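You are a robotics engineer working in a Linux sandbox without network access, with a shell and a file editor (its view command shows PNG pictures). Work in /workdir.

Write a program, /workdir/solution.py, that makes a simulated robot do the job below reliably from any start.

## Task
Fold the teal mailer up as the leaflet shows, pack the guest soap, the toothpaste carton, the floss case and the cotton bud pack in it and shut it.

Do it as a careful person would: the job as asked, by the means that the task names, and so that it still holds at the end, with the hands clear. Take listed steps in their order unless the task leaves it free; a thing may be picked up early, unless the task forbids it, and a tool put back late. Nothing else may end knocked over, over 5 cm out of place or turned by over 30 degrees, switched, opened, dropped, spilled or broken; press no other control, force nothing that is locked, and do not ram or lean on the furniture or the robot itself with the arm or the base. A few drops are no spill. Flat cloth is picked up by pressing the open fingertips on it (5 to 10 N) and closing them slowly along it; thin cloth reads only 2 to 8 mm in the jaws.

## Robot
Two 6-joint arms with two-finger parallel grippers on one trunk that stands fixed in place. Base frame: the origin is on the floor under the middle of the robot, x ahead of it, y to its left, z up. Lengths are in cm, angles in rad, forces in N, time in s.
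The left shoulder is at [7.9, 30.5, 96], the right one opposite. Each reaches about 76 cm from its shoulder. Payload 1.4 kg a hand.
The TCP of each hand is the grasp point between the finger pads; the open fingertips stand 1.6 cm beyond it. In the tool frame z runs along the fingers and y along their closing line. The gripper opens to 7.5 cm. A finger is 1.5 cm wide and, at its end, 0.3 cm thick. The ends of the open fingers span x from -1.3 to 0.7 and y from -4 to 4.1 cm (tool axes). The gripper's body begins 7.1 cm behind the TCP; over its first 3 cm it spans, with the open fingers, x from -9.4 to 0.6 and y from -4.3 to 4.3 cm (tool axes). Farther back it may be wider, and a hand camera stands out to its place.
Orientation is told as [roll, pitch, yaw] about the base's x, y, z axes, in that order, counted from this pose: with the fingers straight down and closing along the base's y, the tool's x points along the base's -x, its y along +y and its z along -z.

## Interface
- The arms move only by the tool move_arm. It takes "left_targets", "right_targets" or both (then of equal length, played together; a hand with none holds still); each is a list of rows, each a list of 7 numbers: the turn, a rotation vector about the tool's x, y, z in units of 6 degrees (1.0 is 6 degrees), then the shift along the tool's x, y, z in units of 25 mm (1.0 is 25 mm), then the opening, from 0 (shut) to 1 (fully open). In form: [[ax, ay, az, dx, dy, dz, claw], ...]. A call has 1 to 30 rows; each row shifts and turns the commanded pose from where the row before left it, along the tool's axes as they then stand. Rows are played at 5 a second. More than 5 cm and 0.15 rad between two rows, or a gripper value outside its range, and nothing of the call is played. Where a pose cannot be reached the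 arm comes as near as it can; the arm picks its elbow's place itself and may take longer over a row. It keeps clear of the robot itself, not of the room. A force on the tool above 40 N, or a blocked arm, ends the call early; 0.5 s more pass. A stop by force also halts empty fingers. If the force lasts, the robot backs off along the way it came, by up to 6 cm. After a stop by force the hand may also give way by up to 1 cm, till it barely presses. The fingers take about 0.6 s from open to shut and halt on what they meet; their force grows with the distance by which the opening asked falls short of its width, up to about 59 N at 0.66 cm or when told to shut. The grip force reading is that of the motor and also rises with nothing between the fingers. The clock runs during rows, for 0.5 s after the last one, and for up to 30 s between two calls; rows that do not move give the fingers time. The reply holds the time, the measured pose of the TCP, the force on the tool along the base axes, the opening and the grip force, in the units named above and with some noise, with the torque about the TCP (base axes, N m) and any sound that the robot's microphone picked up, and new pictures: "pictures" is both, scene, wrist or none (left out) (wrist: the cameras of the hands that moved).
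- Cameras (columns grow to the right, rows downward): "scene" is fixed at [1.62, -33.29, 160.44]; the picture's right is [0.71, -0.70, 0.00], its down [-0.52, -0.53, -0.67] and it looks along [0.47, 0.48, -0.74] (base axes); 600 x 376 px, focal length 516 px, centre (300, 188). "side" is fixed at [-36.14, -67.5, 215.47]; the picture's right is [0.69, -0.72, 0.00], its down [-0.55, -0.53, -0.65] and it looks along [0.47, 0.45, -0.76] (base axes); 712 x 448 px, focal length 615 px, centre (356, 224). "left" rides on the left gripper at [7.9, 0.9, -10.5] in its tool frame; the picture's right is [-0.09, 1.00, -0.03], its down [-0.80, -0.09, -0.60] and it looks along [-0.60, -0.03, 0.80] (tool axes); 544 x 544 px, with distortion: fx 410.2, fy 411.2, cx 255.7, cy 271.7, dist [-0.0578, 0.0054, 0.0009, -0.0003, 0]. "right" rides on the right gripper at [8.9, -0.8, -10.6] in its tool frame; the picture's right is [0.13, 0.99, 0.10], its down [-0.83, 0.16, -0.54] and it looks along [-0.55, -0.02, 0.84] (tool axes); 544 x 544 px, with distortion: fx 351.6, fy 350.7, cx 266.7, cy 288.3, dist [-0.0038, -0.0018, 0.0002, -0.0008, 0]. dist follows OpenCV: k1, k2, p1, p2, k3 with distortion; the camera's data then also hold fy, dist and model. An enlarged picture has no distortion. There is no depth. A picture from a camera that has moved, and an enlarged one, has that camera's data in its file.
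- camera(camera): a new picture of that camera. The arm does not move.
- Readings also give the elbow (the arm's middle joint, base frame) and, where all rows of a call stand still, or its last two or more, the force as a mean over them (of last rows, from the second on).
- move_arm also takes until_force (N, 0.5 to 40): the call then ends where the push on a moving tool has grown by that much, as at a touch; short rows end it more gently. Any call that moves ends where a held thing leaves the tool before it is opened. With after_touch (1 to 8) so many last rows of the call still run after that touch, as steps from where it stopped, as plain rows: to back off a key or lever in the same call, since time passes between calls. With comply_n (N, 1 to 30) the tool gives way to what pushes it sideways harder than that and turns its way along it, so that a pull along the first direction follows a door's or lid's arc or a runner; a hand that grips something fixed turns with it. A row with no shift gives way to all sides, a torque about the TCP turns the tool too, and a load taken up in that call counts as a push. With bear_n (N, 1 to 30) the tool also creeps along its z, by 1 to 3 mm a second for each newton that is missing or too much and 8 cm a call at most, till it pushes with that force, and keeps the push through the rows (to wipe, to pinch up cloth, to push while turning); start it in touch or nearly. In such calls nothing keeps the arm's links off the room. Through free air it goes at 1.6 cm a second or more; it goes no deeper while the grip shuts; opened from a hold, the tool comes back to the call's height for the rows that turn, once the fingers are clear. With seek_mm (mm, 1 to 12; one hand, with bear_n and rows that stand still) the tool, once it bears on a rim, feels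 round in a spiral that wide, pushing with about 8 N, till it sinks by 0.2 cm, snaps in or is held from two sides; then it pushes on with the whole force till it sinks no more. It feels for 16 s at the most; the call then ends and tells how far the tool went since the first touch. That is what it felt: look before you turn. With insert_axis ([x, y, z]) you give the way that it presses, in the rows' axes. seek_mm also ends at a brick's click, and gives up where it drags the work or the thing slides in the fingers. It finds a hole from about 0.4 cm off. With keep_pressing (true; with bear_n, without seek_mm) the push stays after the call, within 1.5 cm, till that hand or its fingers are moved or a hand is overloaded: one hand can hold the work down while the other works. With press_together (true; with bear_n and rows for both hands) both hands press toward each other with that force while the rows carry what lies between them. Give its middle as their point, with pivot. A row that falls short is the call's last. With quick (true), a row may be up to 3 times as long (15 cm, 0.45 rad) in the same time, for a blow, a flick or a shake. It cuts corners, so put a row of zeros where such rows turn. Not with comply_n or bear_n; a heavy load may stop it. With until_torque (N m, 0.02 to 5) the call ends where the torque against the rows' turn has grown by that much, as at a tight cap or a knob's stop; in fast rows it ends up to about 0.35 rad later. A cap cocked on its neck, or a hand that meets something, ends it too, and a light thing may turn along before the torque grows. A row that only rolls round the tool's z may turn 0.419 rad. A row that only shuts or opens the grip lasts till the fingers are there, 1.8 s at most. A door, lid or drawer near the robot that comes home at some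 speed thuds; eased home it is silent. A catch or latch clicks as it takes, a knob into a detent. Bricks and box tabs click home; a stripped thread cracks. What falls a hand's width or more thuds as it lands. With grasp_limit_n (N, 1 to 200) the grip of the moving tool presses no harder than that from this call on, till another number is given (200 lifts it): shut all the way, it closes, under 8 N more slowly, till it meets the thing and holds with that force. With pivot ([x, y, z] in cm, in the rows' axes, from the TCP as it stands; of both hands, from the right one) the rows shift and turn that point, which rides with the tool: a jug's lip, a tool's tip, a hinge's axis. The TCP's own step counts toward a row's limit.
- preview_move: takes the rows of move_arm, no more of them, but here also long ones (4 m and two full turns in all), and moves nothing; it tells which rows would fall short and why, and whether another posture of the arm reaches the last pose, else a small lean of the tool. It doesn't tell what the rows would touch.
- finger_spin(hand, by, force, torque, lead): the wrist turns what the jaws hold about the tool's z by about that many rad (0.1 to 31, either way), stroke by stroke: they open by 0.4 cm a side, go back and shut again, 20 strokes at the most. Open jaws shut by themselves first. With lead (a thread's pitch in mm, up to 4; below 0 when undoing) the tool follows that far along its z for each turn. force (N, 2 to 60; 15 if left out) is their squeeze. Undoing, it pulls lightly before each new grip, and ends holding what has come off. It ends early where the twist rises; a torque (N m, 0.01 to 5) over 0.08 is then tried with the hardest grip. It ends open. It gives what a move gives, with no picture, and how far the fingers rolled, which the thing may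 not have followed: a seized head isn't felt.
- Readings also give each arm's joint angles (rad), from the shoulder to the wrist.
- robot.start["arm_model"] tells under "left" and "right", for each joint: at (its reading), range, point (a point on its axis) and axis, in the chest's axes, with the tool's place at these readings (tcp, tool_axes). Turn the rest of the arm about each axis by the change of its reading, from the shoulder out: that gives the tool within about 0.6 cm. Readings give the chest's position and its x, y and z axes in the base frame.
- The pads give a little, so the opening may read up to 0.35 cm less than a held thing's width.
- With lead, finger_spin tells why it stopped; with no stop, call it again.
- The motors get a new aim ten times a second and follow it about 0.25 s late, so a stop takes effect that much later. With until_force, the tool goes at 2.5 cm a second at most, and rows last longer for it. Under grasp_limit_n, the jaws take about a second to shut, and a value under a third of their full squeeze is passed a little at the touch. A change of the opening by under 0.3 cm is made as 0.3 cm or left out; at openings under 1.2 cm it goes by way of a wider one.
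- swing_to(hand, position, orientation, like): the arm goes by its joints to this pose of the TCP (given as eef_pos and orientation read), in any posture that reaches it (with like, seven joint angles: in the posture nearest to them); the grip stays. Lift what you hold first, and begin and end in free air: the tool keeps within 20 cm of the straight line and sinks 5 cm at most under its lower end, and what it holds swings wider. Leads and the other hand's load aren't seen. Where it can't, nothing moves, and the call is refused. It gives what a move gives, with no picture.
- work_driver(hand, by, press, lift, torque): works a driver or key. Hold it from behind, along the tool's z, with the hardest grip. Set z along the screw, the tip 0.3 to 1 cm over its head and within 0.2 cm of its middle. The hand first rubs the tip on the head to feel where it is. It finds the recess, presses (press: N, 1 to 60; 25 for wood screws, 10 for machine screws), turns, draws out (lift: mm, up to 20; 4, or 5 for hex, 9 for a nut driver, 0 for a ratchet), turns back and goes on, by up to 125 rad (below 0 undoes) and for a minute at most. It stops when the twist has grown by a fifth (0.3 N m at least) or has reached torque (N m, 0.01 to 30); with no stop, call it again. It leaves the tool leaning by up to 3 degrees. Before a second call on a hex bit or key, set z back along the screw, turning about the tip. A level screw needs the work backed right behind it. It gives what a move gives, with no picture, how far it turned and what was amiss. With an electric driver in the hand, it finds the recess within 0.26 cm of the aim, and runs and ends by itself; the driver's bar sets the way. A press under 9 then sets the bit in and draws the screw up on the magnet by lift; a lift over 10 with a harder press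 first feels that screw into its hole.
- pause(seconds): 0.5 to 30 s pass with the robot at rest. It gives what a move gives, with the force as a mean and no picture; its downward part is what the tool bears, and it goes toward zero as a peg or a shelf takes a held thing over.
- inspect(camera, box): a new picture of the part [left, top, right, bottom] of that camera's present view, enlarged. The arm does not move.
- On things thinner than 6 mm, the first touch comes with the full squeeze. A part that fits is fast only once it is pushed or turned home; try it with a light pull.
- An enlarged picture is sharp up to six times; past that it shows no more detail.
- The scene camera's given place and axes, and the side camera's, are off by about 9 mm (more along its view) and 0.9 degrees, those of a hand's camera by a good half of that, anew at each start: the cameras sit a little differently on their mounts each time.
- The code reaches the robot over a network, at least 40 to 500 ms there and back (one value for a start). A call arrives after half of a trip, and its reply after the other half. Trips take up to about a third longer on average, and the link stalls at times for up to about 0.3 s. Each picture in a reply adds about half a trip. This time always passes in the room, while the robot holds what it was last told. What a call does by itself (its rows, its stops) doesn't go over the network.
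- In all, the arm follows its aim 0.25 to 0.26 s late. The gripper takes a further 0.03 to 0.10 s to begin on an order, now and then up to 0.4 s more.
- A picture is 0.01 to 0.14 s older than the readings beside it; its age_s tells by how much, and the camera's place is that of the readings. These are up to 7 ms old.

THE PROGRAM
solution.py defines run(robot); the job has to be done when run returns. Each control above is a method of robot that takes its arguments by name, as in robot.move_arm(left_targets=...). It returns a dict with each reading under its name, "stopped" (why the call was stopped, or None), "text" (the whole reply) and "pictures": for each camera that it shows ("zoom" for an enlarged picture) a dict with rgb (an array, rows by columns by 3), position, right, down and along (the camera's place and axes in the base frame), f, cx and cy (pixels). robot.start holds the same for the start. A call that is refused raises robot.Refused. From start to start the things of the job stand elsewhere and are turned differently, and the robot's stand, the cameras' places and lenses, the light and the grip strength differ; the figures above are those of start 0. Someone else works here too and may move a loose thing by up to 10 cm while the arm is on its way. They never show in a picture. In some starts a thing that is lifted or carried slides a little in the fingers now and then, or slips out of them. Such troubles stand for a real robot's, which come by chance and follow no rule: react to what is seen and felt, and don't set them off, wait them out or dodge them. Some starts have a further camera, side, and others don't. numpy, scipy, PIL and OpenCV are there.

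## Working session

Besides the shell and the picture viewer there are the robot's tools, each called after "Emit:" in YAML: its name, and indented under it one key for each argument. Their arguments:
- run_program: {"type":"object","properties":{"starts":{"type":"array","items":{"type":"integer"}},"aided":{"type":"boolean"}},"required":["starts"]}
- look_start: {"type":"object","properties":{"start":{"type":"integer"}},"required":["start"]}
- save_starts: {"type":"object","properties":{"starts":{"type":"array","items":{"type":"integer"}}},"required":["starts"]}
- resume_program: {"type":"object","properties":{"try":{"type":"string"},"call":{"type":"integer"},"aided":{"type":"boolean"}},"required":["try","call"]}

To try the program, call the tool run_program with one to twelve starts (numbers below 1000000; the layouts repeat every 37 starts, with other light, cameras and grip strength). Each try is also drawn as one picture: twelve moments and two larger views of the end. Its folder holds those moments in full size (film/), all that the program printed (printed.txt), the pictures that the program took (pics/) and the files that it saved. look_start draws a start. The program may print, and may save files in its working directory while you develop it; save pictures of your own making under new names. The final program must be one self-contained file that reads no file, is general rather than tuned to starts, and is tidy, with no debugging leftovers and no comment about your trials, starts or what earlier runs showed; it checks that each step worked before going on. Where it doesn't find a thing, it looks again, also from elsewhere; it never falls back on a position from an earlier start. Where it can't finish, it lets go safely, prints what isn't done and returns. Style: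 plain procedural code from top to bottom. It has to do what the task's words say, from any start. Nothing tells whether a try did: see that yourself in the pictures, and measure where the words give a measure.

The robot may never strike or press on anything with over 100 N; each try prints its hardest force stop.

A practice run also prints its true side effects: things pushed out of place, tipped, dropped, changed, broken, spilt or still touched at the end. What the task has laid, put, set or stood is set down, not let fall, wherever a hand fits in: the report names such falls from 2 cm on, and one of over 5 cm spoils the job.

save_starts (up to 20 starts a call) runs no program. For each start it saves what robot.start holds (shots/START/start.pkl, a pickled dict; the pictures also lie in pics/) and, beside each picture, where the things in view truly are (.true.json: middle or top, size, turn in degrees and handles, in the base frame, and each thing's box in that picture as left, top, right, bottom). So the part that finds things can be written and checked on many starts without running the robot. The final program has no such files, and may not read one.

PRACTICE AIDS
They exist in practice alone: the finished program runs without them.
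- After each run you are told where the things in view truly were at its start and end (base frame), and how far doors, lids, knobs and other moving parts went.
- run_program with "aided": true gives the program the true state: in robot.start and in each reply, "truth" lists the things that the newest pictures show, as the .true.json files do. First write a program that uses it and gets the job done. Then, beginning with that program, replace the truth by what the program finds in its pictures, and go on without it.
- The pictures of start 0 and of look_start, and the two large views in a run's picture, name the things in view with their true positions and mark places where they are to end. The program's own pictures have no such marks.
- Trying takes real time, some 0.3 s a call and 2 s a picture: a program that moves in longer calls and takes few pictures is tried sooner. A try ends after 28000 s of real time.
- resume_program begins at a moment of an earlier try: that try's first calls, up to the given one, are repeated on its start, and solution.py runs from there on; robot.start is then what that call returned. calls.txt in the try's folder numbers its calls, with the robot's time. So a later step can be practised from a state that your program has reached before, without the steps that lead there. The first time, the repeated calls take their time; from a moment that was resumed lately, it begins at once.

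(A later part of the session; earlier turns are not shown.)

View /workdir/ends_113b.png

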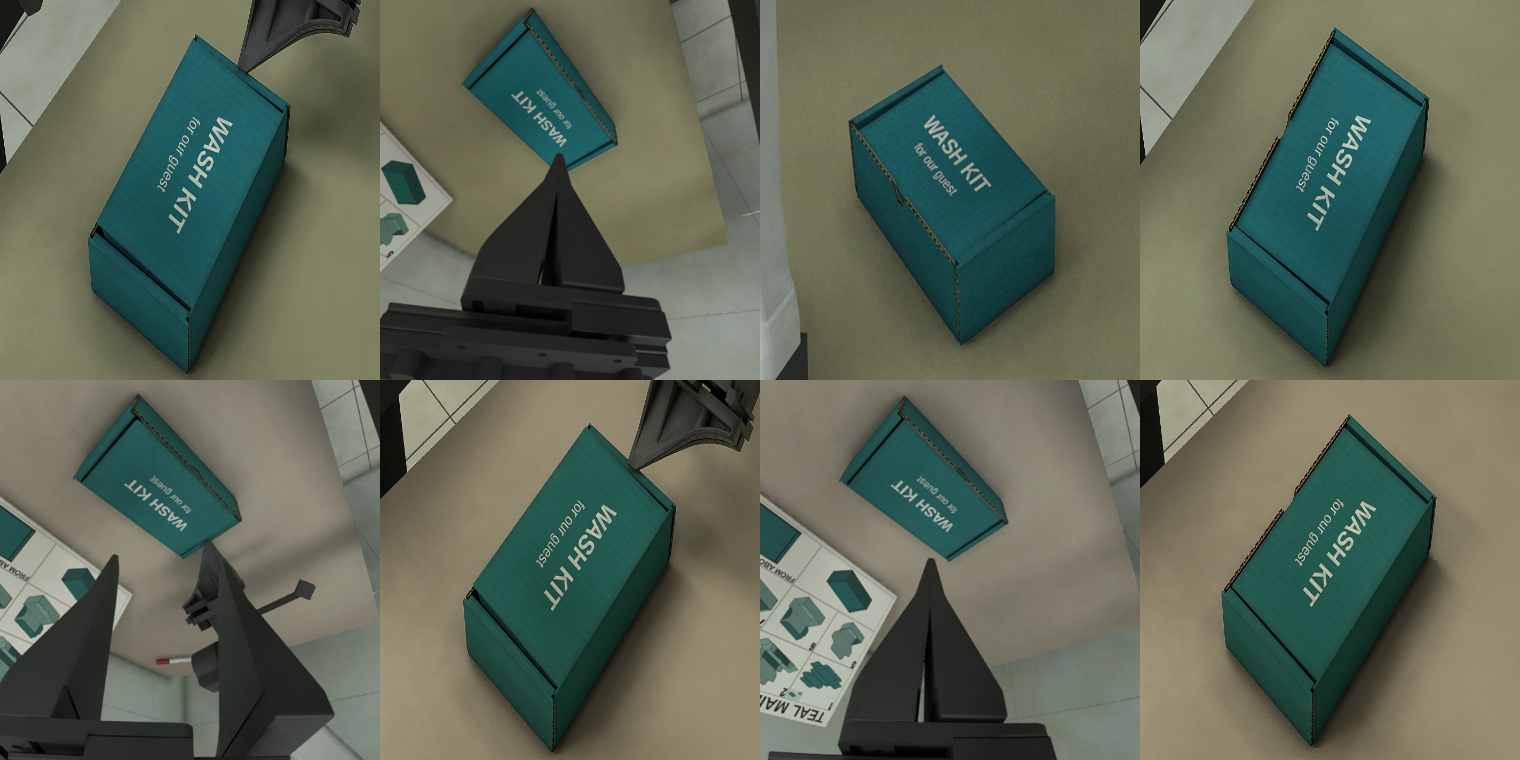

